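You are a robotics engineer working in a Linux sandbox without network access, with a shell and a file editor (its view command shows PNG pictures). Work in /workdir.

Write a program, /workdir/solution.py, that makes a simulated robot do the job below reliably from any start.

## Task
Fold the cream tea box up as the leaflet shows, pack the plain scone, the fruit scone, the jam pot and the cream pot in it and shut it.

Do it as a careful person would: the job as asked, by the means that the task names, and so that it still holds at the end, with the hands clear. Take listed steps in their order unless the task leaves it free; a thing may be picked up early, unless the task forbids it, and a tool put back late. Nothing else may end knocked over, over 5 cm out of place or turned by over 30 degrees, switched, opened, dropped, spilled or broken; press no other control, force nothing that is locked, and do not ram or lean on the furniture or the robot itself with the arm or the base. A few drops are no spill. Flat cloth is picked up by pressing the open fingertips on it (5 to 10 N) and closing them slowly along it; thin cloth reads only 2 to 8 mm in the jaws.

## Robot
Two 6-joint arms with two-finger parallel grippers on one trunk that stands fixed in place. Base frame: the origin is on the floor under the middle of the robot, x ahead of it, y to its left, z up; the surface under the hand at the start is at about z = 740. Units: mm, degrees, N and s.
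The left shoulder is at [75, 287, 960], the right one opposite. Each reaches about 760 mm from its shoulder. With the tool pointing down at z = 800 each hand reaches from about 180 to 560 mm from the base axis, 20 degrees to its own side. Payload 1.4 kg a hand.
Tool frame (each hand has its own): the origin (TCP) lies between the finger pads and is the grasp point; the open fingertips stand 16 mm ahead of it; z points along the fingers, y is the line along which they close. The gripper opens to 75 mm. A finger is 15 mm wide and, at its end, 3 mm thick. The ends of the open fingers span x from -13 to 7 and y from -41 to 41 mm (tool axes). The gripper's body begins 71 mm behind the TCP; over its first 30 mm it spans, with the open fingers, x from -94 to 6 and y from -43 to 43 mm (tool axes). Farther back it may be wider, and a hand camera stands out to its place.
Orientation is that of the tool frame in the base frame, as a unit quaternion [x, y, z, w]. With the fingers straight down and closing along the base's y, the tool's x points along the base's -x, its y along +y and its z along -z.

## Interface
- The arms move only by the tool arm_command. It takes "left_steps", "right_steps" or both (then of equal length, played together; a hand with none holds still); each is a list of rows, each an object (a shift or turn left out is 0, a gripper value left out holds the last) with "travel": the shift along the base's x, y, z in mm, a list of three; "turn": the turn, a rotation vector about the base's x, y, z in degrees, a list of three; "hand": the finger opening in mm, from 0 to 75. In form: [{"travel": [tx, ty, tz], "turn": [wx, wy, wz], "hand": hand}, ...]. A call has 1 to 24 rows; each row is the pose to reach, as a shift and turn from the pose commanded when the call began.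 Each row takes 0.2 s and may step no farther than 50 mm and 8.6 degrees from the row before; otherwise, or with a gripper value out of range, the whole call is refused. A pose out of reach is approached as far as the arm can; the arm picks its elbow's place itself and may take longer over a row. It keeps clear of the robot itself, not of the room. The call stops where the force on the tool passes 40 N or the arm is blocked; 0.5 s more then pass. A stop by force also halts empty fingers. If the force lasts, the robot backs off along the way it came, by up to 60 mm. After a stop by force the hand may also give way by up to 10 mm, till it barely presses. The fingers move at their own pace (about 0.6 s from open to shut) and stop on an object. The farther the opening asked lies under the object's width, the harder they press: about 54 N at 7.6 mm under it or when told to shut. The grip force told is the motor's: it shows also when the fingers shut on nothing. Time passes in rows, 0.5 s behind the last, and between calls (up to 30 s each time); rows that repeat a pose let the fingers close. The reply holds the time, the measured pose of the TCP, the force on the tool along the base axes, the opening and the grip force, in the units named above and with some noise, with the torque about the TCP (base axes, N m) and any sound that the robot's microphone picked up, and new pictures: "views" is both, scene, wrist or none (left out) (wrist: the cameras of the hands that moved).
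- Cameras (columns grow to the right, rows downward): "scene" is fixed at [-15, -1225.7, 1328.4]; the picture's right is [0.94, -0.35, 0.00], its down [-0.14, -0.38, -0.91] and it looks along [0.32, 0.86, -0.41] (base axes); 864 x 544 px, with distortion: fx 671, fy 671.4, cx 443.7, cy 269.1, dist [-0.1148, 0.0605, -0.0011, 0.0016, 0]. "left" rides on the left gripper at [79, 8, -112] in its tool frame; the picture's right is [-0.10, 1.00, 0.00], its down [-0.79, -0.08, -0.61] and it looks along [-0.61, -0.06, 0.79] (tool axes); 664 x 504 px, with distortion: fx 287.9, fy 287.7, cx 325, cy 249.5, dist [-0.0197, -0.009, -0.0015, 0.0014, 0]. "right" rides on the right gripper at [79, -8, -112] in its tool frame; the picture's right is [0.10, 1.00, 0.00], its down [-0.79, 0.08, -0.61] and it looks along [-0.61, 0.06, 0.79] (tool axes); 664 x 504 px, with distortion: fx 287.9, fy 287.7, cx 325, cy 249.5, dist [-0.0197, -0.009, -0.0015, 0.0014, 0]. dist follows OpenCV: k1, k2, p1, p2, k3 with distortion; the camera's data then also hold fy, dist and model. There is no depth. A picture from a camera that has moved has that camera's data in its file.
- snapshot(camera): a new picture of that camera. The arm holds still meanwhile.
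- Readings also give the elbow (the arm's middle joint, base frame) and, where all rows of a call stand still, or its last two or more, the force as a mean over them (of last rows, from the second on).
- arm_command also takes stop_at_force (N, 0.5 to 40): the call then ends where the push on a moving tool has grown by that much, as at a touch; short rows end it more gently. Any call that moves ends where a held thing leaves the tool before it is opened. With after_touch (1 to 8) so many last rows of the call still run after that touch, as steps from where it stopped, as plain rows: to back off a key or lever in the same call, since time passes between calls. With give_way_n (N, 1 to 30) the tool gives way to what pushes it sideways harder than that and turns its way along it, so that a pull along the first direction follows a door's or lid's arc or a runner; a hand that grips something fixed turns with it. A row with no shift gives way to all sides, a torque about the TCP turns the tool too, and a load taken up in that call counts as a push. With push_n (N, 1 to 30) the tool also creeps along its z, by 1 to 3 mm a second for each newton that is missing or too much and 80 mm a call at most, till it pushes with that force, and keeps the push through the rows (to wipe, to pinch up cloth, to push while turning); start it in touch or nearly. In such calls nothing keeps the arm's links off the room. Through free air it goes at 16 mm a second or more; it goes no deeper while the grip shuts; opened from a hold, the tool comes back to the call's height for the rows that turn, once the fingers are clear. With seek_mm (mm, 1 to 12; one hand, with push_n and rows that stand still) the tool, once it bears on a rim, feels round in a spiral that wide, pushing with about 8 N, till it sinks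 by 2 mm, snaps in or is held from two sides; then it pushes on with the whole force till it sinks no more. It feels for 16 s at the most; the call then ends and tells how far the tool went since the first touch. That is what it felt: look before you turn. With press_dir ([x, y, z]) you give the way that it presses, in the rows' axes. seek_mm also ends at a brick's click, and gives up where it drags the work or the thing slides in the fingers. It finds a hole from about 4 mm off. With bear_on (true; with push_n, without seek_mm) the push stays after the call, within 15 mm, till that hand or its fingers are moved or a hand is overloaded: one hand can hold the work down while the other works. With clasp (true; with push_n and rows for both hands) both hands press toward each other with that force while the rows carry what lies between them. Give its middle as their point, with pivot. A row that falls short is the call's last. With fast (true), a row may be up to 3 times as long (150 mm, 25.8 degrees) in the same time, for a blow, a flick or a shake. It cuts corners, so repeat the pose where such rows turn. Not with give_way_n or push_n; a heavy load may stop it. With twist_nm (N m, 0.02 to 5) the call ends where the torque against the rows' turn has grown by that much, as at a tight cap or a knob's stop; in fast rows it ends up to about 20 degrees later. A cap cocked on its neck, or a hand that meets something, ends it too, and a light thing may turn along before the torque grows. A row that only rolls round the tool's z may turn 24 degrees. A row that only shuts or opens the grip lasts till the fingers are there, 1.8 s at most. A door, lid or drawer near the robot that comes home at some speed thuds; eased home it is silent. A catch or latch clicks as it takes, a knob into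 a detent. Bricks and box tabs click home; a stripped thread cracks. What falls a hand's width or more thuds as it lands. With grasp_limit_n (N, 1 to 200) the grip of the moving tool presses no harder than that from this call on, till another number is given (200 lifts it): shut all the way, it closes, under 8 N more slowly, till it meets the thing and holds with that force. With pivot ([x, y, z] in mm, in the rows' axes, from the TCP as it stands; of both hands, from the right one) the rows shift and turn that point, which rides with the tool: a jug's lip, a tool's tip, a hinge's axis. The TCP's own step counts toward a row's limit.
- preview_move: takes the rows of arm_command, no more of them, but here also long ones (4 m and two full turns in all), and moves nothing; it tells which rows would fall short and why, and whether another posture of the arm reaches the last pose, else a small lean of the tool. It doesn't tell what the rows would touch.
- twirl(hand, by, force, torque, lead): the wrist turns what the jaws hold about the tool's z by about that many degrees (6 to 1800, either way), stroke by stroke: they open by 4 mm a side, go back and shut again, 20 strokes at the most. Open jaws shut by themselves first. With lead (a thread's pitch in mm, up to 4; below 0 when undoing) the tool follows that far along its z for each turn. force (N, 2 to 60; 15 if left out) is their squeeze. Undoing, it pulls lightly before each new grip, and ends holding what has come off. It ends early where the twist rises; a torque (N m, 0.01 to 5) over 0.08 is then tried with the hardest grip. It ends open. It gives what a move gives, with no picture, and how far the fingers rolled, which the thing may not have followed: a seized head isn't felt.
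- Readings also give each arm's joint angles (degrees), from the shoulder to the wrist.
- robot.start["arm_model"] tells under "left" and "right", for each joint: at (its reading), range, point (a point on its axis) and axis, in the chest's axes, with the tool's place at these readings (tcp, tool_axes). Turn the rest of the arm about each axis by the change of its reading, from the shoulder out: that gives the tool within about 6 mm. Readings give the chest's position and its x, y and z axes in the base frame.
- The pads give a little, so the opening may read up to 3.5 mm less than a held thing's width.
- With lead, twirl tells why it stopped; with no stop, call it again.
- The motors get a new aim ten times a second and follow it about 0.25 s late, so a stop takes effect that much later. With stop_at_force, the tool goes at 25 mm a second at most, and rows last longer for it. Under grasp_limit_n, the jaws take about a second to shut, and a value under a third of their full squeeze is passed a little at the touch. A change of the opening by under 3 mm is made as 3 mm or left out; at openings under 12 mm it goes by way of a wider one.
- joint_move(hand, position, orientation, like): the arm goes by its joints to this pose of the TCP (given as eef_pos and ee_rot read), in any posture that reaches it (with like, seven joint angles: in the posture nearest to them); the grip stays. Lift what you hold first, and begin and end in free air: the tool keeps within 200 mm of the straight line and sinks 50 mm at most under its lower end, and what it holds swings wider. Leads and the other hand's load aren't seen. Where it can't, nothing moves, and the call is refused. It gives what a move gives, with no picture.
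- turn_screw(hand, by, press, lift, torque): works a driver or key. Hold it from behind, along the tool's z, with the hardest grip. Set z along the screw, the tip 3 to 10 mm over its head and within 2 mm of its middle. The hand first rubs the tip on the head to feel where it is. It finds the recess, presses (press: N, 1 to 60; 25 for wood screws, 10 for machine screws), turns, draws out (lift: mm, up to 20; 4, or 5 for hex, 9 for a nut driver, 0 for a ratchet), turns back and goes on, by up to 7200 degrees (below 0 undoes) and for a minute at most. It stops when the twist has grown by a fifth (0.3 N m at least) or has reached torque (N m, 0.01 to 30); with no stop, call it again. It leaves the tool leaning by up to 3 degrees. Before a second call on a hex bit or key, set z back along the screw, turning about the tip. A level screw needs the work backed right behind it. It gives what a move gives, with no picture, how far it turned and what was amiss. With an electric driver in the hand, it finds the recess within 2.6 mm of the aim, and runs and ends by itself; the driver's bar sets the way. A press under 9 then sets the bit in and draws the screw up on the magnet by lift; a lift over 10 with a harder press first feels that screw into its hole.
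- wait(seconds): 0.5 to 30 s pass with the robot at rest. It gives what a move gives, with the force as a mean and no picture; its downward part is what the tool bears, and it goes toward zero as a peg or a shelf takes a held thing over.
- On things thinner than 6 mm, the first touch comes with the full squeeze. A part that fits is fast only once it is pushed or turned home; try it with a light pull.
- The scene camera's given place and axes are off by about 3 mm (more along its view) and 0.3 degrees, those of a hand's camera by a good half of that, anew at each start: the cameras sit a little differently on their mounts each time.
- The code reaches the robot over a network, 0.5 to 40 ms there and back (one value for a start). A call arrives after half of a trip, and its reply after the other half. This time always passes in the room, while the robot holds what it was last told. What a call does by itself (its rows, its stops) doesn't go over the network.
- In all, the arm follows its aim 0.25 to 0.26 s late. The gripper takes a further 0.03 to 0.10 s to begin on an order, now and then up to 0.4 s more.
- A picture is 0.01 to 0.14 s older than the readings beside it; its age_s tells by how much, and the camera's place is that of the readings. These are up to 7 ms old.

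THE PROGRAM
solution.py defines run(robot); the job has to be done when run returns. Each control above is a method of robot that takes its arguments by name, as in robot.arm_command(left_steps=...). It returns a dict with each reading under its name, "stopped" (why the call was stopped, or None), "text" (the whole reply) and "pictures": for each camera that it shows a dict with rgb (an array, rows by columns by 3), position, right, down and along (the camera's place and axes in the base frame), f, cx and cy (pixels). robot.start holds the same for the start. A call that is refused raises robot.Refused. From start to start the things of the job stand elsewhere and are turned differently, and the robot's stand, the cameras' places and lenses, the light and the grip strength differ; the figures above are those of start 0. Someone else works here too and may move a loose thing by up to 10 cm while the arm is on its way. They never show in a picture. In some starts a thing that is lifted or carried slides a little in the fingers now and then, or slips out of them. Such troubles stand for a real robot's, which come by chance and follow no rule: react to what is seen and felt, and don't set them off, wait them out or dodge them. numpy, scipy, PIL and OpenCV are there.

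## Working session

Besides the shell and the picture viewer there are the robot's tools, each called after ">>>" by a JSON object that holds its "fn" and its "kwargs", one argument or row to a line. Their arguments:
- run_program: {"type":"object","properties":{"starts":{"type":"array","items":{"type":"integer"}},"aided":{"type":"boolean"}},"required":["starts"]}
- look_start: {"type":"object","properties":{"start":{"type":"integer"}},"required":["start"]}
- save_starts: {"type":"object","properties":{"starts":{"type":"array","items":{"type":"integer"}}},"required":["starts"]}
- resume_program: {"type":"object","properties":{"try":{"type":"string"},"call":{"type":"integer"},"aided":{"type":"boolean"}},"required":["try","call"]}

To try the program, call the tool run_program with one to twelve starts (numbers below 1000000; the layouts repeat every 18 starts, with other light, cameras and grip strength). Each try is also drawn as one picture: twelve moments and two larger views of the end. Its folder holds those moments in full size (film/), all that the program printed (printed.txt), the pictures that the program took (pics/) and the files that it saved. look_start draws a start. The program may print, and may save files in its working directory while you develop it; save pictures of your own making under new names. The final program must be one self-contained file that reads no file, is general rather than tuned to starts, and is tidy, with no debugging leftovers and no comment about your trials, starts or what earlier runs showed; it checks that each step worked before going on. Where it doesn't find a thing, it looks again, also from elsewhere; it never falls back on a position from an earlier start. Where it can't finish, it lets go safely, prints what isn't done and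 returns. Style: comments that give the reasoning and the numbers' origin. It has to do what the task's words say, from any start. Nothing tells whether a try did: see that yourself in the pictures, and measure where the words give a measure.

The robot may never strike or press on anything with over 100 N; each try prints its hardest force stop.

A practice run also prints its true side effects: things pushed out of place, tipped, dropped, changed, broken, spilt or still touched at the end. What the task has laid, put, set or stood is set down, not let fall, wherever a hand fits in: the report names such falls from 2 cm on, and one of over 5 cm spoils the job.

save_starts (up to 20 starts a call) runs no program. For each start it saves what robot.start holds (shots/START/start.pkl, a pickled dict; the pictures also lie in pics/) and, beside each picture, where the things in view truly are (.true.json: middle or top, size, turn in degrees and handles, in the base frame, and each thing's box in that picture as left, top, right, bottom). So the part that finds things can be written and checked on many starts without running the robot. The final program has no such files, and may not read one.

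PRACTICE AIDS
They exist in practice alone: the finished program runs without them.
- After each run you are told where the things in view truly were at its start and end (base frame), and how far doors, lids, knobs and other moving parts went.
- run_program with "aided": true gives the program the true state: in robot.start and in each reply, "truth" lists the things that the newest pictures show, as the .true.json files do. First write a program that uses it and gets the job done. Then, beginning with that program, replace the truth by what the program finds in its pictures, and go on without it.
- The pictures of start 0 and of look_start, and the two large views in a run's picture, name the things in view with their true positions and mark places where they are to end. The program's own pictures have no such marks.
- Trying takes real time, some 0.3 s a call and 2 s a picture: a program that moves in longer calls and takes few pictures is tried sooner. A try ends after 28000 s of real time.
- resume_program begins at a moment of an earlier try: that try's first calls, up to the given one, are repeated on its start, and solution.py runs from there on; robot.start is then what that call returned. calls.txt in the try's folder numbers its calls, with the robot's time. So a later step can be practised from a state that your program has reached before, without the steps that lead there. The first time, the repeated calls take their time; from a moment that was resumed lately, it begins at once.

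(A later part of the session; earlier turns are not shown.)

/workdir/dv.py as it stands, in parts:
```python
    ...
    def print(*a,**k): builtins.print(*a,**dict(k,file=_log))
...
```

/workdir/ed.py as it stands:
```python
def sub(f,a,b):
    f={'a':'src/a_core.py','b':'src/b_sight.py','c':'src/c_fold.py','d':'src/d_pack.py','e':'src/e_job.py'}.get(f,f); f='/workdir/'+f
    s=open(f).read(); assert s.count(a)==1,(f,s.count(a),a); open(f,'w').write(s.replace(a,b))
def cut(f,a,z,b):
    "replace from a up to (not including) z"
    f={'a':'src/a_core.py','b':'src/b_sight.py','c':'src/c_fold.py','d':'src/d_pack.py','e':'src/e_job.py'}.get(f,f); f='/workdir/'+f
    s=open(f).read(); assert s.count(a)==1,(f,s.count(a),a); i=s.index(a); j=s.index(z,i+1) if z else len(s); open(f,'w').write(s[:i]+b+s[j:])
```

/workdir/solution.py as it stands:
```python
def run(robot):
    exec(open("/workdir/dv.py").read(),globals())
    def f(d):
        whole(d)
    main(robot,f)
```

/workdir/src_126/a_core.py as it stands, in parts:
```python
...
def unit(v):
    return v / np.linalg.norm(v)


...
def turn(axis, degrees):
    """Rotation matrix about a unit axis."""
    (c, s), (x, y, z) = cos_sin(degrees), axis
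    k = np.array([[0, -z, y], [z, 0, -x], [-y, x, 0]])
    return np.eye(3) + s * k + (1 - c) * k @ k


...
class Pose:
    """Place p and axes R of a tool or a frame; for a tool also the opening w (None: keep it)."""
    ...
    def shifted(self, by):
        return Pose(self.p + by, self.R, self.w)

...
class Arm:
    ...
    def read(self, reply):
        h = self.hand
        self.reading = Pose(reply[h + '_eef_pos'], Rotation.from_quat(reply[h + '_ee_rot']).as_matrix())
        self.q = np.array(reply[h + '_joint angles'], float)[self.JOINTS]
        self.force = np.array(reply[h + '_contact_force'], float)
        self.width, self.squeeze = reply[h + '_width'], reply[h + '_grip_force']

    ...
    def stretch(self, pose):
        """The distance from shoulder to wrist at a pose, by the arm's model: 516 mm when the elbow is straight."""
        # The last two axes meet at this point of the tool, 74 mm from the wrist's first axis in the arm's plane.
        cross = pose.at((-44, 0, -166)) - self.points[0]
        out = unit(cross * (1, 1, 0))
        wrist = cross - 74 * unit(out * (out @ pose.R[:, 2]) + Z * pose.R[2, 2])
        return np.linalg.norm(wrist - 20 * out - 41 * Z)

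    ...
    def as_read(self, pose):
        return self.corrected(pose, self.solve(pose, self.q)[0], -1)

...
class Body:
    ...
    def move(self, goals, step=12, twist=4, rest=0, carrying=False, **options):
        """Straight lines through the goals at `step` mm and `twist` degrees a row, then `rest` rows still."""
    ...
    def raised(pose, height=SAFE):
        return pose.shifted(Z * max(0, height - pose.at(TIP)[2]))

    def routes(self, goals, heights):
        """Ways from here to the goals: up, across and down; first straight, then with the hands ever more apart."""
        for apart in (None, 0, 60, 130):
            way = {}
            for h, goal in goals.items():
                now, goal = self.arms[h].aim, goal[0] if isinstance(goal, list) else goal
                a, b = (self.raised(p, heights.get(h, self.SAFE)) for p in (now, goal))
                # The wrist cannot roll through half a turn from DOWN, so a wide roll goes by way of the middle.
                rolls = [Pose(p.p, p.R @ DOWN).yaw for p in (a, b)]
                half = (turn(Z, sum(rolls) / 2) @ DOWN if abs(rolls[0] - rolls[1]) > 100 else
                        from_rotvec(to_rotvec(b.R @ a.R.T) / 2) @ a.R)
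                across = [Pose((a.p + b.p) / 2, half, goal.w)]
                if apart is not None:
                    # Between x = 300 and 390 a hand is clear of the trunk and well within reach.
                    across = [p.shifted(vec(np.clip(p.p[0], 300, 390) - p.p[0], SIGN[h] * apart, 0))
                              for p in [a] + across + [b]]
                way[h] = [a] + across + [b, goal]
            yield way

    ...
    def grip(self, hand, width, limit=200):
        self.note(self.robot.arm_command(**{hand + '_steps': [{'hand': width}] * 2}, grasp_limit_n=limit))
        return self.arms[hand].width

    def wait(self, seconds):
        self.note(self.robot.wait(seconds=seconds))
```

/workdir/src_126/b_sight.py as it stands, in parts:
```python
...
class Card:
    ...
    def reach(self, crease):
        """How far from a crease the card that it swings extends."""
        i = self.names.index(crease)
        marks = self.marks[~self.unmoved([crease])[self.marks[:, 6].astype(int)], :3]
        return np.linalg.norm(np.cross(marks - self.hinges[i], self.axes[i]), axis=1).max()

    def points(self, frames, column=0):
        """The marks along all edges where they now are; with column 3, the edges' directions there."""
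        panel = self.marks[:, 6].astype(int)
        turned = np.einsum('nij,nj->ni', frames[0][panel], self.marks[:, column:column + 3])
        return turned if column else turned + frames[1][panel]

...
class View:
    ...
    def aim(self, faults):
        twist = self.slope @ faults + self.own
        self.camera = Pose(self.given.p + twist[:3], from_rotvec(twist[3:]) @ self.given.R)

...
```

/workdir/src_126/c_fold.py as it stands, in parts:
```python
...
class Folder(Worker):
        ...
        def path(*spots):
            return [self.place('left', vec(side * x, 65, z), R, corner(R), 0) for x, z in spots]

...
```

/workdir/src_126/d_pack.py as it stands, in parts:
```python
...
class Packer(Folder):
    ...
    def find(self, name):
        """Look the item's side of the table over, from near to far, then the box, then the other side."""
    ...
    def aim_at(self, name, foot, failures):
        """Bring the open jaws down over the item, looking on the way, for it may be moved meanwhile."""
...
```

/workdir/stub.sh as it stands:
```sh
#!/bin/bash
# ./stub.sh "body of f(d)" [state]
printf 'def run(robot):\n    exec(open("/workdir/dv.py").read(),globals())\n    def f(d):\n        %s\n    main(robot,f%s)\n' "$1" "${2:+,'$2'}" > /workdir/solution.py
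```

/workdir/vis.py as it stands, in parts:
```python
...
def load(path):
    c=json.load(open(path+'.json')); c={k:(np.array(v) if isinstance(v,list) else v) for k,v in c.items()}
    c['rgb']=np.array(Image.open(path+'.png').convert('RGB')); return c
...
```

```bash
cd /workdir && sed -n 418,450p runs/127_start257/calls.txt | cut -c1-200; python3 lg.py 127_start259 | tr '|' '\n' | grep -n -v "see\|glance" | cut -c1-150 | tail -75
```

```text
418 740.0 s wait
419 740.0 s snapshot
420 740.1 s snapshot
421 741.7 s arm_command
422 743.0 s arm_command
423 743.1 s snapshot
424 745.4 s arm_command
425 746.6 s arm_command
426 748.7 s arm_command
427 748.8 s snapshot
428 748.8 s snapshot
429 749.5 s snapshot
430 749.5 s snapshot
431 749.6 s snapshot
432 754.1 s snapshot
433 754.2 s snapshot
434 754.2 s snapshot
435 759.2 s snapshot
436 759.2 s snapshot
437 759.3 s snapshot
438 764.3 s snapshot
439 764.4 s snapshot
440 764.4 s snapshot
441 769.9 s snapshot
442 769.9 s snapshot
443 770.0 s snapshot
444 774.7 s snapshot
445 774.7 s snapshot
446 774.8 s snapshot
447 780.6 s arm_command
448 781.7 s arm_command
449 783.5 s arm_command
450 783.6 s snapshot
52: 299 a [90 88] (362,80) -0.2 RBE=-16/-13? 
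53: ! 303 ['the right forearm leant on something, up to 4 N'] 
54: held LBE=162 
55: held RBE=146 LBE=96 
56: 315 i [92 89] (361,79) -0.3 RBE=86/86 LBE=96/96? 
57: 315 TIP left -1 42 52 
58: held BW=50 
59: 335 i [83 88] (359,78) -0.3 BW=17/18~ 
60: 335 RAISE_WALL 
61: 339 a [86 40] (359,78) -0.3 BW=17/11~ LID=0/8~ LW=5/1? 
62: held BW=91 LID=18 
63: 351 i [88 90] (360,78) -0.3 BW=43/43~ LID=6/6 LW=2/1 
64: 351 BEND near wing -1 154 48 
65: 351 HAUL [377 44] 44 
66: 365 i [91 94] (376,46) -5.4 
67: 369 a [77 76] (377,46) -5.4 BW=42/40~ LID=6/9~ 
68: held BW=49~ RW=151 
69: 385 i [92 95] (377,44) -5.5 BW=44/43~ LID=2/3 RW=91/90 
70: 385 BEND far wing 1 154 0 
71: 391 a [83 61] (377,45) -5.4 LBE=94/96 LID=2/0~ 
72: held LID=14 LW=152 
73: 407 i [93 88] (378,44) -4.6 LID=2/4 LW=91/90 
74: 407 BEND flap 1 98 
75: 411 a [81 52] (378,45) -4.6 RW=87/90? 
76: held LID=8 FL=97 
77: 427 i [94 91] (378,43) -4.4 BW=40/39~ LID=5/6 FL=56/57 RW=90/90 
79: 432 CARRY plain scone 0 
86: 458 CARRY fruit scone 0 
89: 469 bear z 79 w 42.2 [7 1 -4] tilt 0 
94: 487 CARRY jam pot 0 
100: pack the cream pot: no way for the arms 
101: 516 i [76 88 88] (381,42) -5.1 RBE=89/86 
102: pack the cream pot: no way for the arms 
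103: 519 i [76 89 88] (381,41) -5.2 
104: pack the cream pot: no way for the arms 
105: 522 i [73 90 89] (381,41) -5.2 
106: pack the cream pot: no way for the arms 
107: 525 i [74 89 89] (381,41) -5.3 
108: pack the cream pot: no way for the arms 
109: 528 i [75 90 90] (382,41) -5.3 
110: pack the cream pot: no way for the arms 
111: 531 i [75 89 89] (382,41) -5.3 
112: pack the food: could not pack the cream pot 
113: 537 i [81 91 91] (382,40) -5.2 RBE=87/86 
117: pack the cream pot: no way for the arms 
118: 541 i [79 91 91] (382,40) -5.3 
119: pack the cream pot: no way for the arms 
120: 544 i [78 91 91] (382,40) -5.3 
121: pack the cream pot: no way for the arms 
122: 547 i [78 91 91] (382,40) -5.3 
123: pack the cream pot: no way for the arms 
124: 550 i [79 91 91] (383,40) -5.3 
125: pack the cream pot: no way for the arms 
126: 553 i [79 91 91] (383,40) -5.3 
127: pack the cream pot: no way for the arms 
128: 556 i [78 92 91] (383,40) -5.3 
129: pack the food: could not pack the cream pot 
130: ! 559 ['left OOR: row 3 (joint 4 at its end; 7.0 mm and 0.0 degrees)'] 
131: 565 i [94 91] (382,39) -5.2 
135: pack the food: could not pack the food 
136: 573 i [93 91] (383,39) -5.1 
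137: 577 i [94 89] (382,39) -5.2 
138: 581 i [93 90] (382,38) -5.3 
139: 585 i [94 90] (382,39) -5.2 
140: 589 i [94 91] (382,39) -5.2 
145: 595 CARRY cream pot 0 
148: 605 bear z 83 w 46.9 [6 6 -8] tilt 0 
149: 609 bear z 243 w 46.9 [1 7 -9] tilt 1 
153: 625 i [92 89] (382,39) -5.2 
158: 626 SHUT_LID 
159: held LBE=90 BW=87 LID=95 FL=85 
160: 646 i FAILED [32 33] (382,40) -5.2 RBE=86/89 LBE=96/89? BW=88/87 LID=94/95 FL=85/84 
161: 650 i [52 35 63 74] (383,43) -3.4 LBE=96/89 LID=90/95 LW=94/90 
162: The box is folded, packed and shut. 
163: END (383,43) -3.4 RS=90/90 LS=90/89? RFE=90/90? LFE=90/90? RBE=86/89 LBE=96/89 FW=89/89 WT=88/89 IW=91/90 BW=86/87 LID=90/95 FL=85/84 RW=90/90 LW
```

```bash
cd /workdir && cat > /tmp/dbg.py <<'EOF'
import sys,pickle,glob
for f in sorted(glob.glob('/workdir/src/*.py')): exec(open(f).read())
np.set_printoptions(suppress=True,precision=1)
for run,n in (('127_start257','0428'),('127_start257','0431'),('127_start259','0516')):
    e=pickle.load(open(f'/workdir/runs/{run}/look_{n}.pkl','rb'))
    for i,h in enumerate(HANDS):
        a=Arm(e['start'],h); a.read(e['reply']); a.fault=e['faults'][i] if e['faults'].ndim==2 else e['faults'][22*i:22*i+22]
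        a.command=Pose(*e['cmd'][h])
        print(run,h,a.command.p,a.aim.p,a.q,'lean',np.degrees(np.arccos(-a.command.R[2,2])).round(),'stretch',[round(a.stretch(a.command.shifted(Z*z))) for z in (0,30,60,90,120,150)])
EOF
python3 /tmp/dbg.py; cat src/b_sight.py | sed -n 1,120p
```

```text
127_start257 left [336.7 285.6 975.2] [329.9 290.1 974.5] [ 3.8  7.5 97.2 72.4 89.1 -9.5] lean 3.0 stretch [387, 407, 429, 451, 475, 499]
127_start257 right [414.    5.1 829.3] [411.3  14.  828.4] [38.6 55.1 57.9 63.1 92.7 35.4] lean 5.0 stretch [479, 487, 496, 508, 520, 534]
127_start257 left [336.7 285.6 975.2] [330.4 290.1 974.6] [ 3.8  7.5 97.2 72.4 89.1 -9.5] lean 3.0 stretch [387, 407, 429, 451, 475, 499]
127_start257 right [414.    5.1 829.3] [411.3  13.7 828.2] [38.6 55.1 57.9 63.1 92.7 35.4] lean 5.0 stretch [479, 487, 496, 508, 520, 534]
127_start259 left [344.2 289.2 975.7] [329.6 290.4 973.8] [  4.7   8.1  96.3  71.3  90.6 -10.4] lean 4.0 stretch [389, 410, 431, 454, 477, 501]
127_start259 right [418.5  10.8 832.4] [408.5   9.3 828.3] [38.7 53.6 60.  59.6 92.2 34.9] lean 7.0 stretch [475, 483, 493, 504, 517, 532]


# ---------------------------------------------------------------- the card

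def mirrored(half):
    return [half[0]] + [(-x, y) for x, y in half] + half[:0:-1]


# Each panel's parent and its outline as the blank lies flat, the crease to the parent first. The box frame lies on
# the table under the middle of the base, with y toward the front wall. "Far" is its +x side, away from the robot.
PANELS = {'base': (None, mirrored([(84, -89), (84, 89)])),
          'front wall': ('base', mirrored([(85.2, 89), (85.2, 132)])),
          'wall top': ('front wall', mirrored([(81.5, 132), (81.5, 138.7)])),
          'inner wall': ('wall top', mirrored([(81.5, 138.7), (78, 178.4)])),
          'back wall': ('base', mirrored([(84, -89), (84, -132.2)])),
          'lid': ('back wall', mirrored([(79.5, -132.2), (79.5, -300.2)])),
          'flap': ('lid', mirrored([(75, -300.2), (63, -334.3)]))}
SIDES = {1: 'far', -1: 'near'}
for s, side in SIDES.items():
    for name, parent, outline in (
            (' side', side + ' side', [(84, 85.6), (84, -85.6), (127, -85.6), (127, 85.6)]),
            (' front ear', side + ' side', [(125, 85.6), (86.4, 85.6), (86.4, 139.8), (116, 139.8), (125, 122)]),
            (' back ear', side + ' side', [(125, -85.6), (86.4, -85.6), (86.4, -135.6), (116, -135.6), (125, -118)]),
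            (' wing', 'lid', [(79.5, -293), (79.5, -136.3), (92, -143.5), (104, -158), (113.6, -177), (113.6, -280)]),
            (' tab', 'inner wall', [(29, 178.4), (63, 178.4), (63, 181.2), (29, 181.2)])):
        PANELS[side + name] = ('base' if name == ' side' else parent, [(s * x, y) for x, y in outline])


class Card:
    """The blank as slabs on hinges. Their faces are white, and their cut edges as brown as the table."""

    def __init__(self):
        self.names = list(PANELS)
        self.parents = [parent and self.names.index(parent) for parent, _ in PANELS.values()]
        outlines = [np.c_[outline, np.full(len(outline), CARD / 2)] for _, outline in PANELS.values()]
        self.hinges = np.array([(o[0] + o[1]) / 2 for o in outlines])
        self.axes = np.array([unit(o[1] - o[0]) * np.sign(np.cross(o[1] - o[0], o[2] - o[0])[2]) for o in outlines])
        self.carries = np.eye(len(outlines), dtype=bool)      # [panel, crease]: the crease swings the panel
        planes, marks = [], []
        for i, outline in enumerate(outlines):
            if i:
                self.carries[i] |= self.carries[self.parents[i]]
            creases = [j for j, name in enumerate(self.names) if j == i or self.parents[j] == i and 'tab' not in name]
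            faces = [(*Z, CARD, True), (*-Z, 0, True)]
            for a, b in zip(outline, np.roll(outline, -1, 0)):
                along, length = unit(b - a), np.linalg.norm(b - a)
                out = np.cross(along, Z) * np.sign(np.cross(along, Z) @ (a - outline.mean(0)))
                folded = any(abs(self.axes[j] @ out) + abs((self.hinges[j] - a) @ out) < 0.1 for j in creases)
                faces.append((*out, out @ a, folded))
                marks += [(*(a + along * d + Z * z), *along, i)
                          for d in np.arange(length % 6 / 2 + 3, length - 2, 6) for z in (-CARD / 2, CARD / 2)]
            planes.append(faces + faces[:1] * (8 - len(faces)))
        self.planes, self.marks = np.array(planes, float), np.array(marks)

    def unmoved(self, creases):
        """Which panels none of these creases swings."""
        return ~self.carries[:, [self.names.index(name) for name in creases]].any(1)

    def reach(self, crease):
        """How far from a crease the card that it swings extends."""
        i = self.names.index(crease)
        marks = self.marks[~self.unmoved([crease])[self.marks[:, 6].astype(int)], :3]
        return np.linalg.norm(np.cross(marks - self.hinges[i], self.axes[i]), axis=1).max()

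    def points(self, frames, column=0):
        """The marks along all edges where they now are; with column 3, the edges' directions there."""
        panel = self.marks[:, 6].astype(int)
        turned = np.einsum('nij,nj->ni', frames[0][panel], self.marks[:, column:column + 3])
        return turned if column else turned + frames[1][panel]

    def frames(self, box, angles):
        """For each panel the turn and shift that take it from flat to where it is."""
        R, t = [box.R], [box.p]
        for name, parent, hinge, axis in list(zip(self.names, self.parents, self.hinges, self.axes))[1:]:
            R.append(R[parent] @ turn(axis, angles[name]))
            t.append(t[parent] + (R[parent] - R[-1]) @ hinge)
        return np.array(R), np.array(t)

    def cast(self, frames, origin, rays):
        """How far along each ray it meets the card (inf: never), whether the card is white there, and whether it
        is sure to look so: the outside of a raised panel may take the colour of the table, which lights it."""
        normals = np.einsum('pij,pfj->pfi', frames[0], self.planes[..., :3])
        room = self.planes[..., 3] + np.einsum('pfi,pi->pf', normals, frames[1] - origin)
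        rate = (normals.reshape(-1, 3) @ rays.T + 1e-9).astype(np.float32).reshape(*room.shape, -1)
        reach = room[..., None].astype(np.float32) / rate
        entry = np.where(rate < 0, reach, 0)
        near = entry.max(1)
        near[near >= np.where(rate > 0, reach, np.inf).min(1)] = np.inf
        panel, each = near.argmin(0), np.arange(len(rays))
        depth, face = near[panel, each], entry[panel, :, each].argmax(1)
        return depth, np.isfinite(depth) & (self.planes[panel, face, 4] > 0), (face != 1) | (normals[panel, 1, 2] > 0.5)

    def edges(self, frames, view, anywhere=False):
        """Points where the view should show white card end: place, panel, pixel, the way out of the white, and
        whether the edge is sure to show."""
        panel = self.marks[:, 6].astype(int)
        place, along = self.points(frames), self.points(frames, 3)
        pixel = view.project(place)
        out = (view.project(place + along) - pixel) @ [[0, 1], [-1, 0]]
        out /= np.linalg.norm(out, axis=1)[:, None] + 1e-9
        depth = view.camera.local(place)[:, 2]
        k = np.flatnonzero((np.isfinite(view.sample(view.white, pixel)) | anywhere) & (depth > 30))

        def beside(pixels):
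            return self.cast(frames, view.camera.p, view.rays(pixel[k] + pixels * out[k]))

        (near, white, _), (far, also, _) = beside(0.3), beside(-0.3)
        out[k[white]] *= -1
        k = k[(white != also) & (np.minimum(near, far) > depth[k] - 4)]
        # Blur swallows a strip of white or of brown that is much under two pixels wide.
        _, white, sure = beside(-2)
        wide = white & ~beside(1.3)[1]
        return (*(values[k[wide]] for values in (place, panel, pixel, out)), sure[wide])


# ---------------------------------------------------------------- pictures

# The food in the order of packing: the hand on its side, its top's radius and height, its place in the box and the
# squeeze that it gets. A scone dents from 7 N on, and jaws that catch it again after a slide overshoot by 3 N.
Food = collections.namedtuple('Food', 'hand radius height spot squeeze')
```

```bash
cd /workdir && cat > /tmp/e1.py <<'EOF'
exec(open('/workdir/ed.py').read())
sub('a','''    def routes(self, goals, heights):
''','''    def aloft(self, hand, pose, height):
        """The pose raised to a height, and leant toward the shoulder as far as it takes to stay within reach."""
        arm, pose = self.arms[hand], self.raised(pose, height)
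        axis = unit(np.cross(Z, arm.points[0] - pose.p))
        leant = (Pose(pose.p, turn(axis, lean) @ pose.R, pose.w) for lean in (0, 8, 16, 24))
        return next((p for p in leant if arm.stretch(arm.as_read(p)) < 511), pose)

    def routes(self, goals, heights):
''')
sub('a','''a, b = (self.raised(p, heights.get(h, self.SAFE)) for p in (now, goal))''','''a, b = (self.aloft(h, p, heights.get(h, self.SAFE)) for p in (now, goal))''')
EOF
python3 /tmp/e1.py && ./stub.sh "whole(d,'pack','shut')" 127_start257 && cat solution.py
```

```text
def run(robot):
    exec(open("/workdir/dv.py").read(),globals())
    def f(d):
        whole(d,'pack','shut')
    main(robot,f,'127_start257')
```

>>> {"fn": "resume_program", "kwargs": {
  "try": "127_start257",
  "call": 341,
  "aided": true
}}

```text
start 257: the program ran to its end; ended at 851 s after 144 calls; force stops 0; side effects: ct plain broken; picture: runs/128_start257/film.png
truly, at the start (base frame, mm): cream tea box middle [485.0, -126.0, 741.0], turned -176.0 degrees; plain scone middle [474.0, 262.0, 760.0], turned 147.0 degrees; cream tea box inside top [485.0, -128.0, 743.0], turned -176.0 degrees; fruit scone middle [550.0, 213.0, 760.0], turned -173.0 degrees; jam pot middle [330.0, -477.0, 760.0], turned -113.0 degrees; cream pot middle [413.0, -512.0, 759.0], turned -113.0 degrees; cream tea box right back ear middle [387.0, -242.0, 741.0], turned to 0.0 degrees (shut 90.0, open 0.0); cream tea box right side middle [379.0, -133.0, 741.0], turned to 0.0 degrees (shut 90.0, open 0.0); cream tea box right lid wing middle [403.0, -351.0, 741.0], turned to 0.0 degrees (shut 90.0, open 0.0); cream tea box back wall middle [492.0, -237.0, 741.0], turned to -0.0 degrees (shut 90.0, open 0.0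); cream tea box right front ear middle [372.0, -20.0, 741.0], turned to -0.0 degrees (shut 90.0, open 0.0); cream tea box lid middle [498.0, -342.0, 741.0], turned to 0.0 degrees (shut 90.0, open 0.0); cream tea box front wall middle [478.0, -15.0, 741.0], turned to -0.0 degrees (shut 90.0, open 0.0); scone tray middle [512.0, 237.0, 745.0], turned -123.0 degrees; cream tea box left back ear middle [597.0, -229.0, 741.0], turned to 0.0 degrees (shut 90.0, open 0.0); cream tea box wall top middle [476.0, 9.0, 741.0], turned to -0.0 degrees (shut 90.0, open 0.0)
truly, at the end (base frame, mm): cream tea box inside top [384.0, 47.0, 743.0], turned 175.0 degrees; cream tea box lid middle [383.0, 42.0, 781.0], turned to 95.0 degrees (shut 90.0, open 0.0); cream tea box right lid wing middle [305.0, 51.0, 765.0], turned to 90.1 degrees (shut 90.0, open 0.0); cream tea box right side middle [300.0, 57.0, 763.0], turned to 89.6 degrees (shut 90.0, open 0.0); cream tea box wall top middle [392.0, 134.0, 785.0], turned to 88.8 degrees (shut 90.0, open 0.0); cream tea box inner wall middle [392.0, 131.0, 763.0], turned to 90.3 degrees (shut 90.0, open 0.0); cream tea box lid flap middle [391.0, 126.0, 761.0], turned to 84.5 degrees (shut 90.0, open 0.0); cream tea box front wall middle [392.0, 138.0, 763.0], turned to 89.3 degrees (shut 90.0, open 0.0); cream tea box right back ear middle [317.0, -31.0, 763.0], turned to 89.3 degrees (shut 90.0, open 0.0); cream tea box back wall middle [376.0, -41.0, 763.0], turned to 87.2 degrees (shut 90.0, open 0.0); cream tea box left lid wing middle [463.0, 36.0, 765.0], turned to 90.4 degrees (shut 90.0, open 0.0); cream tea box left side middle [468.0, 41.0, 763.0], turned to 89.6 degrees (shut 90.0, open 0.0); scone tray middle [512.0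, 237.0, 745.0], turned -123.0 degrees; preserves tray middle [372.0, -494.0, 745.0], turned -113.0 degrees; box leaflet middle [705.0, -105.0, 873.0], turned -86.0 degrees
truly, parts that move: cream tea box right back ear turns from 90 (shut) to 0 (open) degrees: 0 at the start, -31.7 to 149.3 on the way, 89.3 at the end; cream tea box right side turns from 90 (shut) to 0 (open) degrees: 0 at the start, -0.1 to 147.4 on the way, 89.6 at the end; cream tea box right lid wing turns from 90 (shut) to 0 (open) degrees: 0 at the start, 0 to 151.6 on the way, 90.1 at the end; cream tea box back wall turns from 90 (shut) to 0 (open) degrees: -0 at the start, -1.6 to 90.8 on the way, 87.2 at the end; cream tea box right front ear turns from 90 (shut) to 0 (open) degrees: -0 at the start, -31.8 to 140.9 on the way, 89.5 at the end; cream tea box lid turns from 90 (shut) to 0 (open) degrees: 0 at the start, -3.3 to 95.1 on the way, 95 at the end; cream tea box front wall turns from 90 (shut) to 0 (open) degrees: -0 at the start, -0.1 to 90.3 on the way, 89.3 at the end; cream tea box left back ear turns from 90 (shut) to 0 (open) degrees: 0 at the start, -29.5 to 159.3 on the way, 89.3 at the end
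done
```

```bash
cd /workdir && cut -c1-220 runs/128_start257/log.txt; cat runs/128_start257/printed.txt | tail -5; sed -n 341,380p runs/128_start257/calls.txt | tr '\n' ';'; sed -n 120,135p src/b_sight.py
```

```text
resumed inspect 649.0 649.0
346 654s  see plain [459. 269. 745.] 0.95 err[-1.9 -0.7] z745  
346 654s CARRY plain scone 0
350 657s  see plain [464. 268. 745.] 0.96 err[ 3.1 -1.2] z745  
352 659s  see plain [464. 268. 745.] 0.98 err[ 2.8 -1.9] z745  
365 675s    glance  [70 88] box[381.4  49.7] -5.3 err[ 3.7 -2.2] -1.0 RS=90/89 LS=90/89 RFE=90/90 LFE=90/90 RBE=88/88? LBE=95/94 FW=89/89 WT=88/89 IW=91/90 BW=42/41 FL=57/56 RW=90/90? LW=91/91?
373 684s    glance  [78 87] box[381.2  49.9] -5.3 err[ 3.5 -2. ] -1.0
373 684s  see plain [417.  78. 743.] 0.76 err[-0.1 -3.3] z743  
376 687s  see fruit [533. 221. 745.] 0.94 err[-5.2 -0.8] z745  
376 687s CARRY fruit scone 0
380 690s  see fruit [540. 220. 745.] 0.91 err[ 1.3 -2.1] z745  
382 692s  see fruit [540. 220. 745.] 0.92 err[ 1.3 -2.6] z745  
391 704s    glance  [75 87] box[381.1  49.8] -5.2 err[ 3.4 -2.1] -0.9
399 712s    glance  [82 86] box[381.   49.8] -5.2 err[ 3.3 -2.1] -0.9
399 712s  see fruit [352.  87. 743.] 0.93 err[ 3.  -0.9] z743  
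404 717s  see jam p [ 332. -475.  745.] 0.89 err[-3.9 -1.8] z745  
404 717s CARRY jam pot 0
408 720s  see jam p [ 333. -475.  745.] 0.79 err[-3.6 -2.3] z745  
410 721s  see jam p [ 333. -475.  745.] 0.78 err[-3.3 -2.2] z745  
422 739s    glance  [78 76] box[381.3  50. ] -5.3 err[ 3.6 -1.9] -0.9 LID=2/3? LW=88/91
430 748s    glance  [82 90] box[381.8  50.2] -5.3 err[ 4.  -1.7] -1.0 LW=85/91
430 748s  see jam p [410.  11. 743.] 0.86 err[ 3.2 -2.5] z743  
433 752s  see cream [ 415. -509.  745.] 0.97 err[-4.6 -2.8] z745  
433 752s CARRY cream pot 0
437 755s  see cream [ 415. -511.  745.] 0.97 err[-5.2 -5.2] z745  
439 757s  see cream [ 415. -511.  745.] 0.98 err[-5.  -4.6] z745  
451 775s    glance  [80 72] box[382.   50.1] -5.3 err[ 4.2 -1.8] -1.0 LW=92/91?
459 783s    glance  [82 82] box[382.  50.] -5.3 err[ 4.3 -1.9] -1.0
459 783s  see cream [345.  18. 743.] 0.98 err[ 3.  -1.3] z743  
463 787s    inspect  [92 92] box[382.1  48.7] -5.3 err[ 4.5 -3.1] -1.0
464 787s  see plain [419.  78. 743.] 0.86 err[ 2.1 -3. ] z743  
464 787s  see fruit [352.  85. 743.] 0.96 err[ 3.2 -2.8] z743  
464 787s  see jam p [411.  10. 743.] 0.92 err[ 4.2 -3.6] z743  
464 787s  see cream [345.  17. 743.] 0.99 err[ 3.3 -2.3] z743  
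464 787s SHUT_LID
468 797s    approach  [74 92] box[382.4  49. ] -5.4 err[ 4.8 -2.8] -1.1
      held BW=87 LID=95 FL=84 F [0.3 0.  0.5] [-0.6 -0.3 18.9]
484 842s    inspect  [84 71] box[381.3  51.2] -4.8 err[ 4.6 -2.7] -1.1 LBE=94/89? BW=86/87 LID=93/95 FL=85/84
END box[381.3  51.2] -4.8 err[ 4.6 -2.7] -1.1 RS=90/90 LS=90/89? RFE=90/90 LFE=90/90? RBE=88/89 LBE=94/89? FW=89/89 WT=88/89 IW=91/90 BW=86/87 LID=93/95 FL=85/84 RW=91/90 LW=92/91?
done
341 649.0 s snapshot;342 649.5 s preview_move;343 651.4 s arm_command;344 651.5 s preview_move;345 654.2 s arm_command;346 654.2 s snapshot;347 654.5 s preview_move;348 654.5 s preview_move;349 656.9 s arm_command;350 656.9 s snapshot;351 658.6 s arm_command;352 658.6 s snapshot;353 660.7 s arm_command;354 663.4 s arm_command;355 664.7 s wait;356 665.9 s wait;357 667.1 s wait;358 668.3 s wait;359 669.6 s wait;360 671.3 s arm_command;361 671.3 s snapshot;362 673.8 s arm_command;363 674.9 s wait;364 674.9 s snapshot;365 674.9 s snapshot;366 676.5 s arm_command;367 677.8 s arm_command;368 677.9 s snapshot;369 680.2 s arm_command;370 681.3 s arm_command;371 683.5 s arm_command;372 683.5 s snapshot;373 683.5 s snapshot;374 683.9 s preview_move;375 686.9 s arm_command;376 686.9 s snapshot;377 687.2 s preview_move;378 687.2 s preview_move;379 690.0 s arm_command;380 690.0 s snapshot;Food = collections.namedtuple('Food', 'hand radius height spot squeeze')
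FOOD = {'plain scone': Food('left', 23, 26, (33, 33), 3.5), 'fruit scone': Food('left', 23, 26, (-33, 33), 3.5),
        'jam pot': Food('right', 20, 30, (33, -33), 12), 'cream pot': Food('right', 24, 28, (-33, -33), 12)}


def ramp(values, zero, one):
    return np.nan_to_num((values - zero) / (one - zero)).clip(0, 1)


def level(xs, ys, z):
    """A grid of places at one height."""
    return np.stack(np.meshgrid(xs, ys, z, indexing='ij'), -1)[:, :, 0]


class View:
    """A picture without its distortion. `slope` tells how the robot's faults shift and turn its camera."""
```

View /workdir/runs/128_start257/film.png

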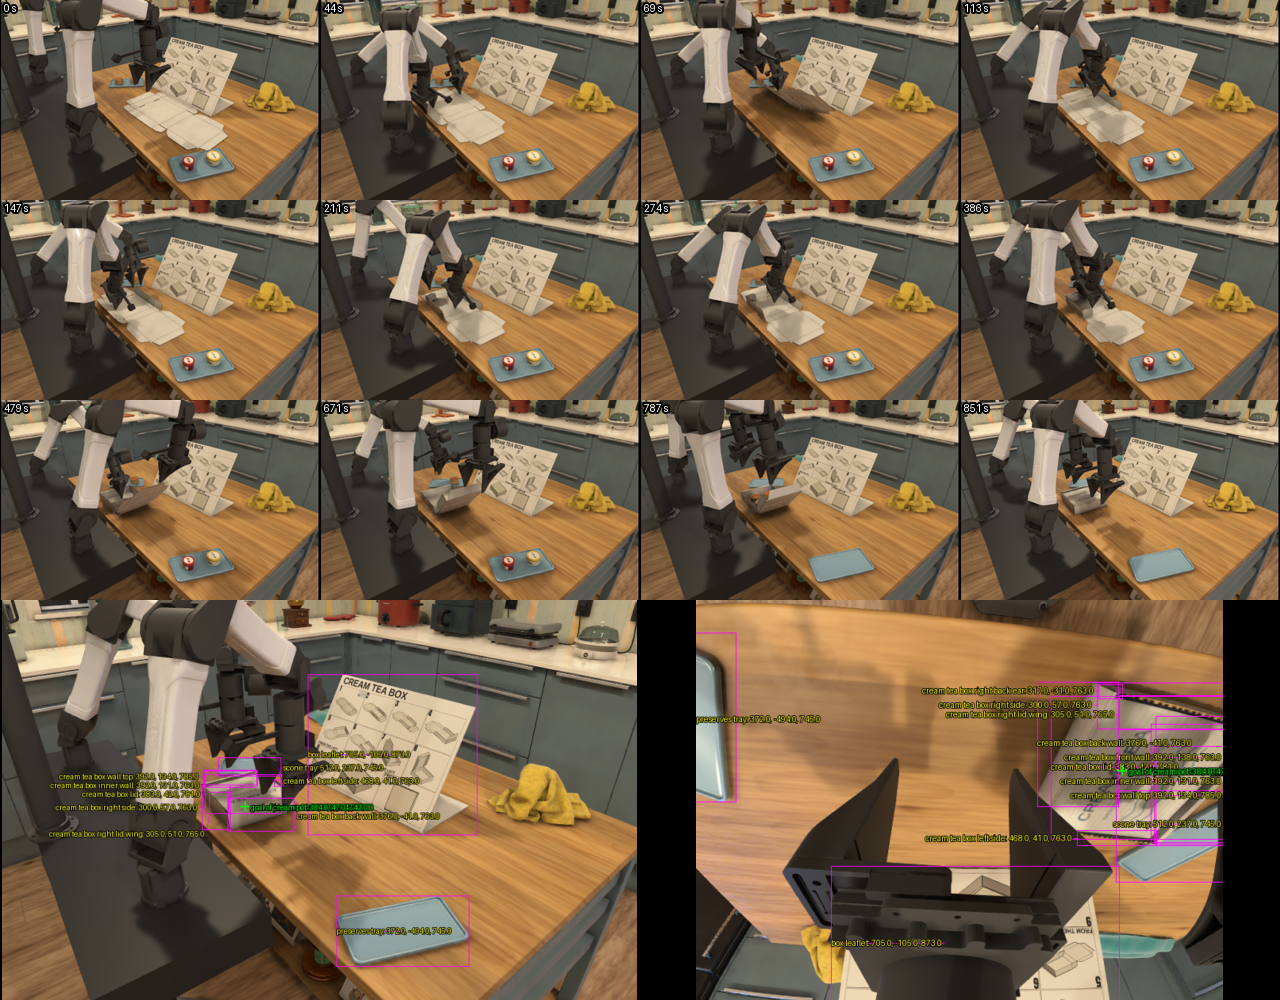

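```bash
cd /workdir; ls runs/128_start257/pics | head -30; python3 - <<'EOF'
import pickle,glob,cv2,numpy as np
ims=[]
for f in sorted(glob.glob('/workdir/runs/128_start257/look_03[5-7]*.pkl')):
    e=pickle.load(open(f,'rb')); r=e['reply']; print(f[-8:],list(e['pics']),r['left_width'],r['left_grip_force'],r['left_eef_pos'],{k:v for k,v in e['T']['plain scone'].items() if k in('centre','tilt','size','foot_top_z','yaw')})
    if 'left' in e['pics']: ims.append(cv2.imdecode(e['pics']['left']['rgb'],1)[:,:,::-1])
ims=ims[1:7]
while len(ims)<6: ims.append(ims[0]*0)
cv2.imwrite('/tmp/a.png',cv2.resize(np.vstack([np.hstack(ims[:3]),np.hstack(ims[3:])]),None,fx=.75,fy=.75))
EOF
```

```text
387_right.json
387_right.png
392_left.json
392_left.png
396_left.json
396_left.png
398_left.json
398_left.png
408_left.json
408_left.png
411_left.json
411_left.png
412_right.json
412_right.png
415_left.json
415_left.png
419_left.json
419_left.png
420_right.json
420_right.png
423_left.json
423_left.png
427_left.json
427_left.png
429_left.json
429_left.png
434_left.json
434_left.png
437_left.json
437_left.png
0350.pkl ['left'] 75.0 0.0 [467.5, 264.6, 834.6] {'centre': [474.0, 262.0, 760.0], 'size': [50.0, 49.0, 30.0], 'yaw': 147.0, 'tilt': 0, 'foot_top_z': [745.0, 775.0]}
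0352.pkl ['left'] 75.0 0.1 [471.1, 263.6, 808.2] {'centre': [474.0, 262.0, 760.0], 'size': [50.0, 49.0, 30.0], 'yaw': 147.0, 'tilt': 0, 'foot_top_z': [745.0, 775.0]}
0361.pkl ['left'] 32.7 6.8 [471.3, 262.9, 826.3] {'centre': [475.0, 264.0, 817.0], 'size': [50.0, 49.0, 30.0], 'yaw': 149.0, 'tilt': 1, 'foot_top_z': [801.0, 832.0]}
0365.pkl ['left', 'right'] 32.7 6.7 [419.6, 68.1, 826.7] {'centre': [425.0, 72.0, 816.0], 'size': [50.0, 49.0, 30.0], 'yaw': 113.0, 'tilt': 1, 'foot_top_z': [801.0, 832.0]}
0368.pkl ['left'] 32.7 6.9 [417.6, 69.6, 797.9] {'centre': [423.0, 74.0, 788.0], 'size': [50.0, 49.0, 30.0], 'yaw': 113.0, 'tilt': 1, 'foot_top_z': [772.0, 804.0]}
0373.pkl ['left', 'right'] 74.7 0.1 [418.2, 70.6, 831.3] {'centre': [425.0, 75.0, 758.0], 'size': [50.0, 49.0, 30.0], 'yaw': 113.0, 'tilt': 0, 'foot_top_z': [743.0, 773.0]}
0376.pkl ['left'] 74.7 0.0 [339.5, 393.0, 976.8] {'centre': [425.0, 75.0, 758.0], 'size': [50.0, 49.0, 30.0], 'yaw': 113.0, 'tilt': 0, 'foot_top_z': [743.0, 773.0]}
```

View /tmp/a.png

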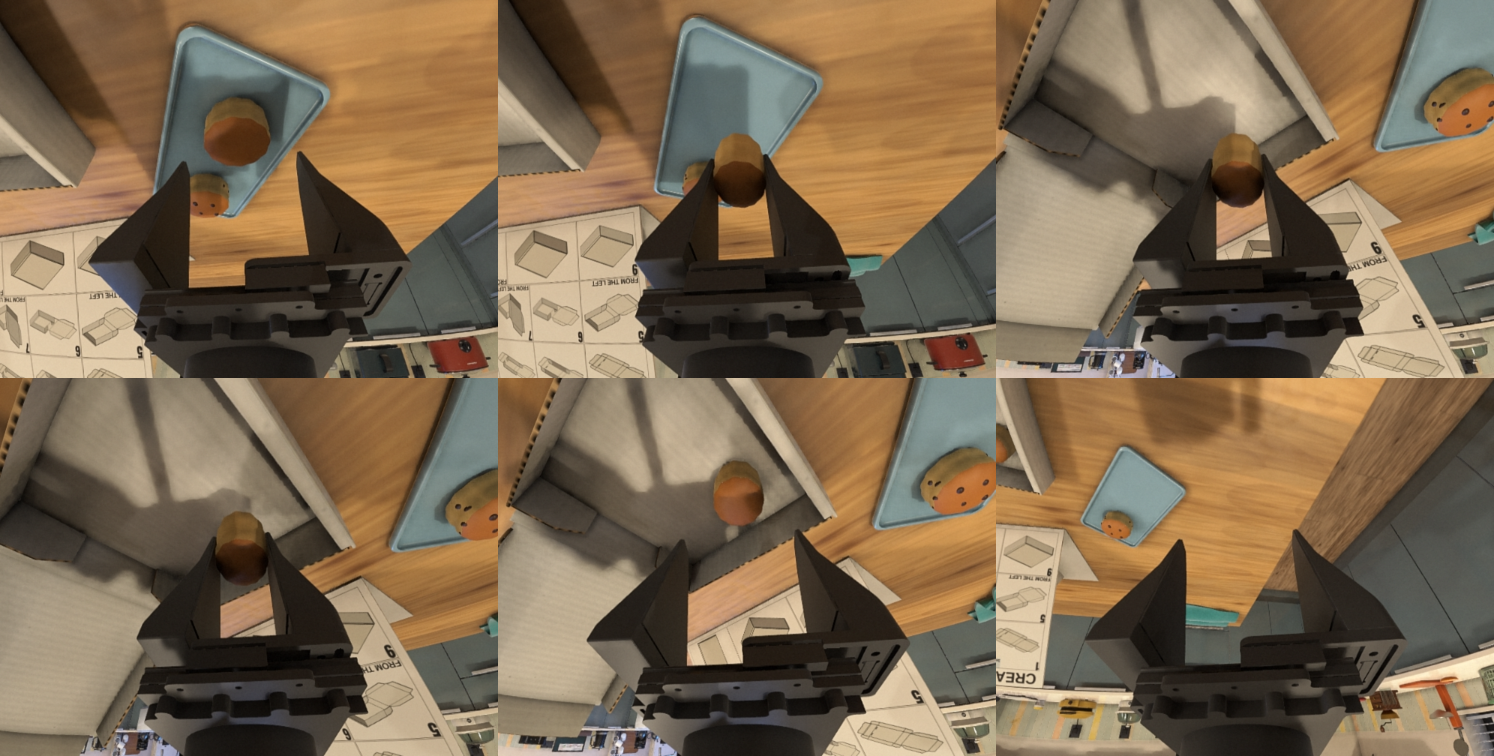

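```bash
cd /workdir; cat > /tmp/gr.py <<'EOF'
import pickle,glob,re,os,sys
import numpy as np
for d in sorted(glob.glob('/workdir/runs/1[0-2]*')):
    if int(os.path.basename(d)[:3])<105 or not os.path.exists(d+'/log.txt'): continue
    L=open(d+'/log.txt').read(); calls={int(l.split()[0]):l.split()[-1] for l in open(d+'/calls.txt') if l[0].isdigit()}
    out=[]
    for m in re.finditer(r'(\d+) \d+s CARRY (plain|fruit)',L):
        n=int(m[1]); got=[]
        for k in range(n+8,n+26):
            f=f'{d}/look_{k:04d}.pkl'
            if os.path.exists(f):
                r=pickle.load(open(f,'rb'))['reply']
                if r['left_width']<56: got.append((r['left_width'],r['left_grip_force']))
        w=sum(calls.get(k)=='wait' for k in range(n+7,n+15))
        if got: out.append(f'{m[2][0]} w{w} {got[0][0]}/{got[0][1]}>{got[-1][0]}/{got[-1][1]}')
    if out: print(os.path.basename(d)[:3]+os.path.basename(d)[9:].rjust(4),*out,sep=' | ')
EOF
python3 /tmp/gr.py
```

```text
107 216 | p w2 43.6/3.4>42.2/3.3 | f w3 43.9/2.4>43.9/2.9
107 217 | p w3 42.2/4.2>42.2/3.8 | f w3 40.6/5.8>40.6/5.7
107 218 | p w0 40.8/5.4>40.8/4.8 | f w2 43.2/2.2>43.2/2.4
107 219 | p w2 42.2/3.2>42.2/3.1 | f w3 40.5/5.4>40.5/5.7
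107 220 | p w3 42.2/3.4>42.2/3.5 | f w3 41.4/4.6>41.4/4.9
107 221 | p w3 42.3/2.8>42.3/2.8 | f w3 41.4/4.4>41.4/4.5
107 222 | p w3 40.5/5.7>40.5/5.4 | f w2 43.5/3.2>43.5/2.7
107 223 | p w2 42.2/2.4>42.2/2.9 | f w3 41.2/4.1>41.2/4.3
113 225 | p w3 41.1/5.1>41.1/4.5 | f w2 40.5/4.7>40.5/4.8
113 226 | p w3 41.4/4.2>41.4/4.1 | f w3 40.5/5.9>40.5/6.0
113 227 | p w3 40.0/7.2>40.0/7.6 | f w2 43.7/2.8>43.7/2.3
113 228 | p w2 43.4/2.1>43.4/2.8 | f w2 43.2/2.6>43.2/2.7
113 229 | p w3 42.1/3.8>42.1/4.2 | f w3 41.3/5.2>41.3/4.4
118 230 | p w2 43.5/2.7>43.5/2.6 | f w2 43.2/2.7>43.2/2.6
118 231 | p w1 43.4/2.6>43.4/3.2 | f w3 41.8/4.4>41.8/4.9
118 232 | p w3 42.2/4.0>42.2/3.9 | f w3 40.6/6.3>40.6/6.0
118 233 | p w2 42.1/3.3>42.1/3.5 | f w2 42.3/3.7>42.3/4.1
118 234 | p w3 41.2/4.3>41.2/4.8 | f w3 38.8/7.5>38.8/7.4
118 235 | p w2 43.7/2.5>43.7/2.8 | f w2 43.4/3.0>43.4/2.3
118 236 | p w2 43.6/2.3>43.6/2.2 | f w3 41.6/3.9>41.6/4.0
118 242 | p w2 42.6/3.3>42.6/3.3 | f w2 43.2/2.8>43.2/2.8
119 237 | p w2 41.3/4.3>41.3/4.5 | f w3 40.8/5.3>40.8/5.8
119 238 | p w2 43.4/2.4>43.4/2.3 | f w3 41.4/5.0>41.4/4.6
119 240 | p w3 41.4/5.3>41.4/4.3 | f w3 41.0/5.2>41.0/5.6
119 241 | p w2 42.3/3.1>42.3/2.8 | f w3 42.3/3.6>42.3/2.6
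119 243 | p w3 42.2/3.2>42.2/3.7 | f w2 43.0/2.4>43.0/2.5
125 244 | p w2 43.4/3.0>43.4/2.2 | f w3 35.6/6.2>35.6/6.7 | p w1 43.4/2.8>43.4/2.6 | f w1 40.0/4.2>40.0/4.5
125 245 | p w3 40.3/6.1>40.3/6.0 | f w3 37.5/8.1>37.5/8.3
125 246 | p w3 42.2/3.3>42.2/4.2 | f w3 41.3/4.2>41.3/4.8
125 247 | p w3 42.1/4.0>42.1/4.3 | f w3 41.5/4.2>41.5/5.2
125 248 | p w3 40.2/5.9>40.2/5.0 | f w3 42.3/3.4>42.3/3.0
125 249 | p w2 44.6/1.9>40.1/5.2 | f w3 40.1/5.8>40.1/5.7
125 250 | p w3 42.2/3.6>42.2/3.6 | f w3 40.7/5.8>40.7/5.9
125 251 | p w3 42.1/2.9>42.1/3.2 | f w3 41.3/4.6>41.3/4.0
126 244 | p w2 43.3/2.6>43.3/2.4 | f w3 40.4/5.4>40.6/5.3
127 252 | p w3 40.3/5.6>40.3/5.6 | f w3 42.3/3.8>42.3/3.5
127 253 | p w3 42.5/3.4>42.5/3.0 | f w2 43.6/2.4>43.6/2.6
127 254 | p w2 43.2/2.5>43.6/2.1 | f w2 42.4/3.6>42.4/4.3
127 255 | p w3 41.0/4.3>41.0/4.3 | f w3 40.7/5.1>40.7/5.9
127 256 | p w3 41.5/4.5>41.5/4.6 | f w2 43.5/2.9>43.5/3.1
127 257 | p w3 42.3/2.7>42.3/3.3 | f w3 41.4/5.1>41.4/5.8
127 258 | p w3 41.3/5.1>41.3/4.7 | f w2 42.2/4.1>42.2/3.7
127 259 | p w2 43.4/2.6>43.4/2.4 | f w3 42.2/3.6>42.2/3.4
127 260 | p w3 42.2/3.6>42.2/3.7 | f w2 42.2/3.3>42.2/3.6
128 257 | p w5 32.7/6.8>32.7/6.9 | f w2 43.5/2.3>43.5/2.7
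```

```bash
cd /workdir && cat > x3.py <<'EOF'
def exp(d):
    name='plain scone'; h='left'; a=d.arms[h]
    foot=d.find(name); grasp,putting=d.aim_at(name,foot,0)
    d.move({h:[grasp.shifted(34*Z),grasp]},step=8,rest=1)
    def series(tag,target,limit,pre=None,n=4):
        d.grip(h,pre or 75)
        t=d.spy.clock; d.grip(h,target,limit); out=[f'{d.spy.clock-t:.1f}s {a.width}/{a.squeeze}']
        for _ in range(n): Job.wait(d,0.5); out.append(f'{a.width}/{a.squeeze}')
        print(tag,target,limit,pre,*out)
    for _ in range(3): series('A',42,200)
    for _ in range(3): series('B',41,3.5)
    for _ in range(3): series('B',40,3.5)
    for _ in range(4): series('B',39,3.5,52)
    for z in (4,8,12,16):
        d.grip(h,75); d.move({h:grasp.shifted(z*Z)},rest=2); series(f'z{z}',41,200,n=1)
    d.grip(h,75); d.move({h:grasp},rest=2)
    for _ in range(5): series('C',0,2,52,6)
    for _ in range(5): series('D',0,3.5,52,6)
    for _ in range(3): series('E',0,3.5,75,6)
EOF
./stub.sh "exec(open('/workdir/x3.py').read(),globals()); exp(d)" 127_start257
```

```text
(no output)
```

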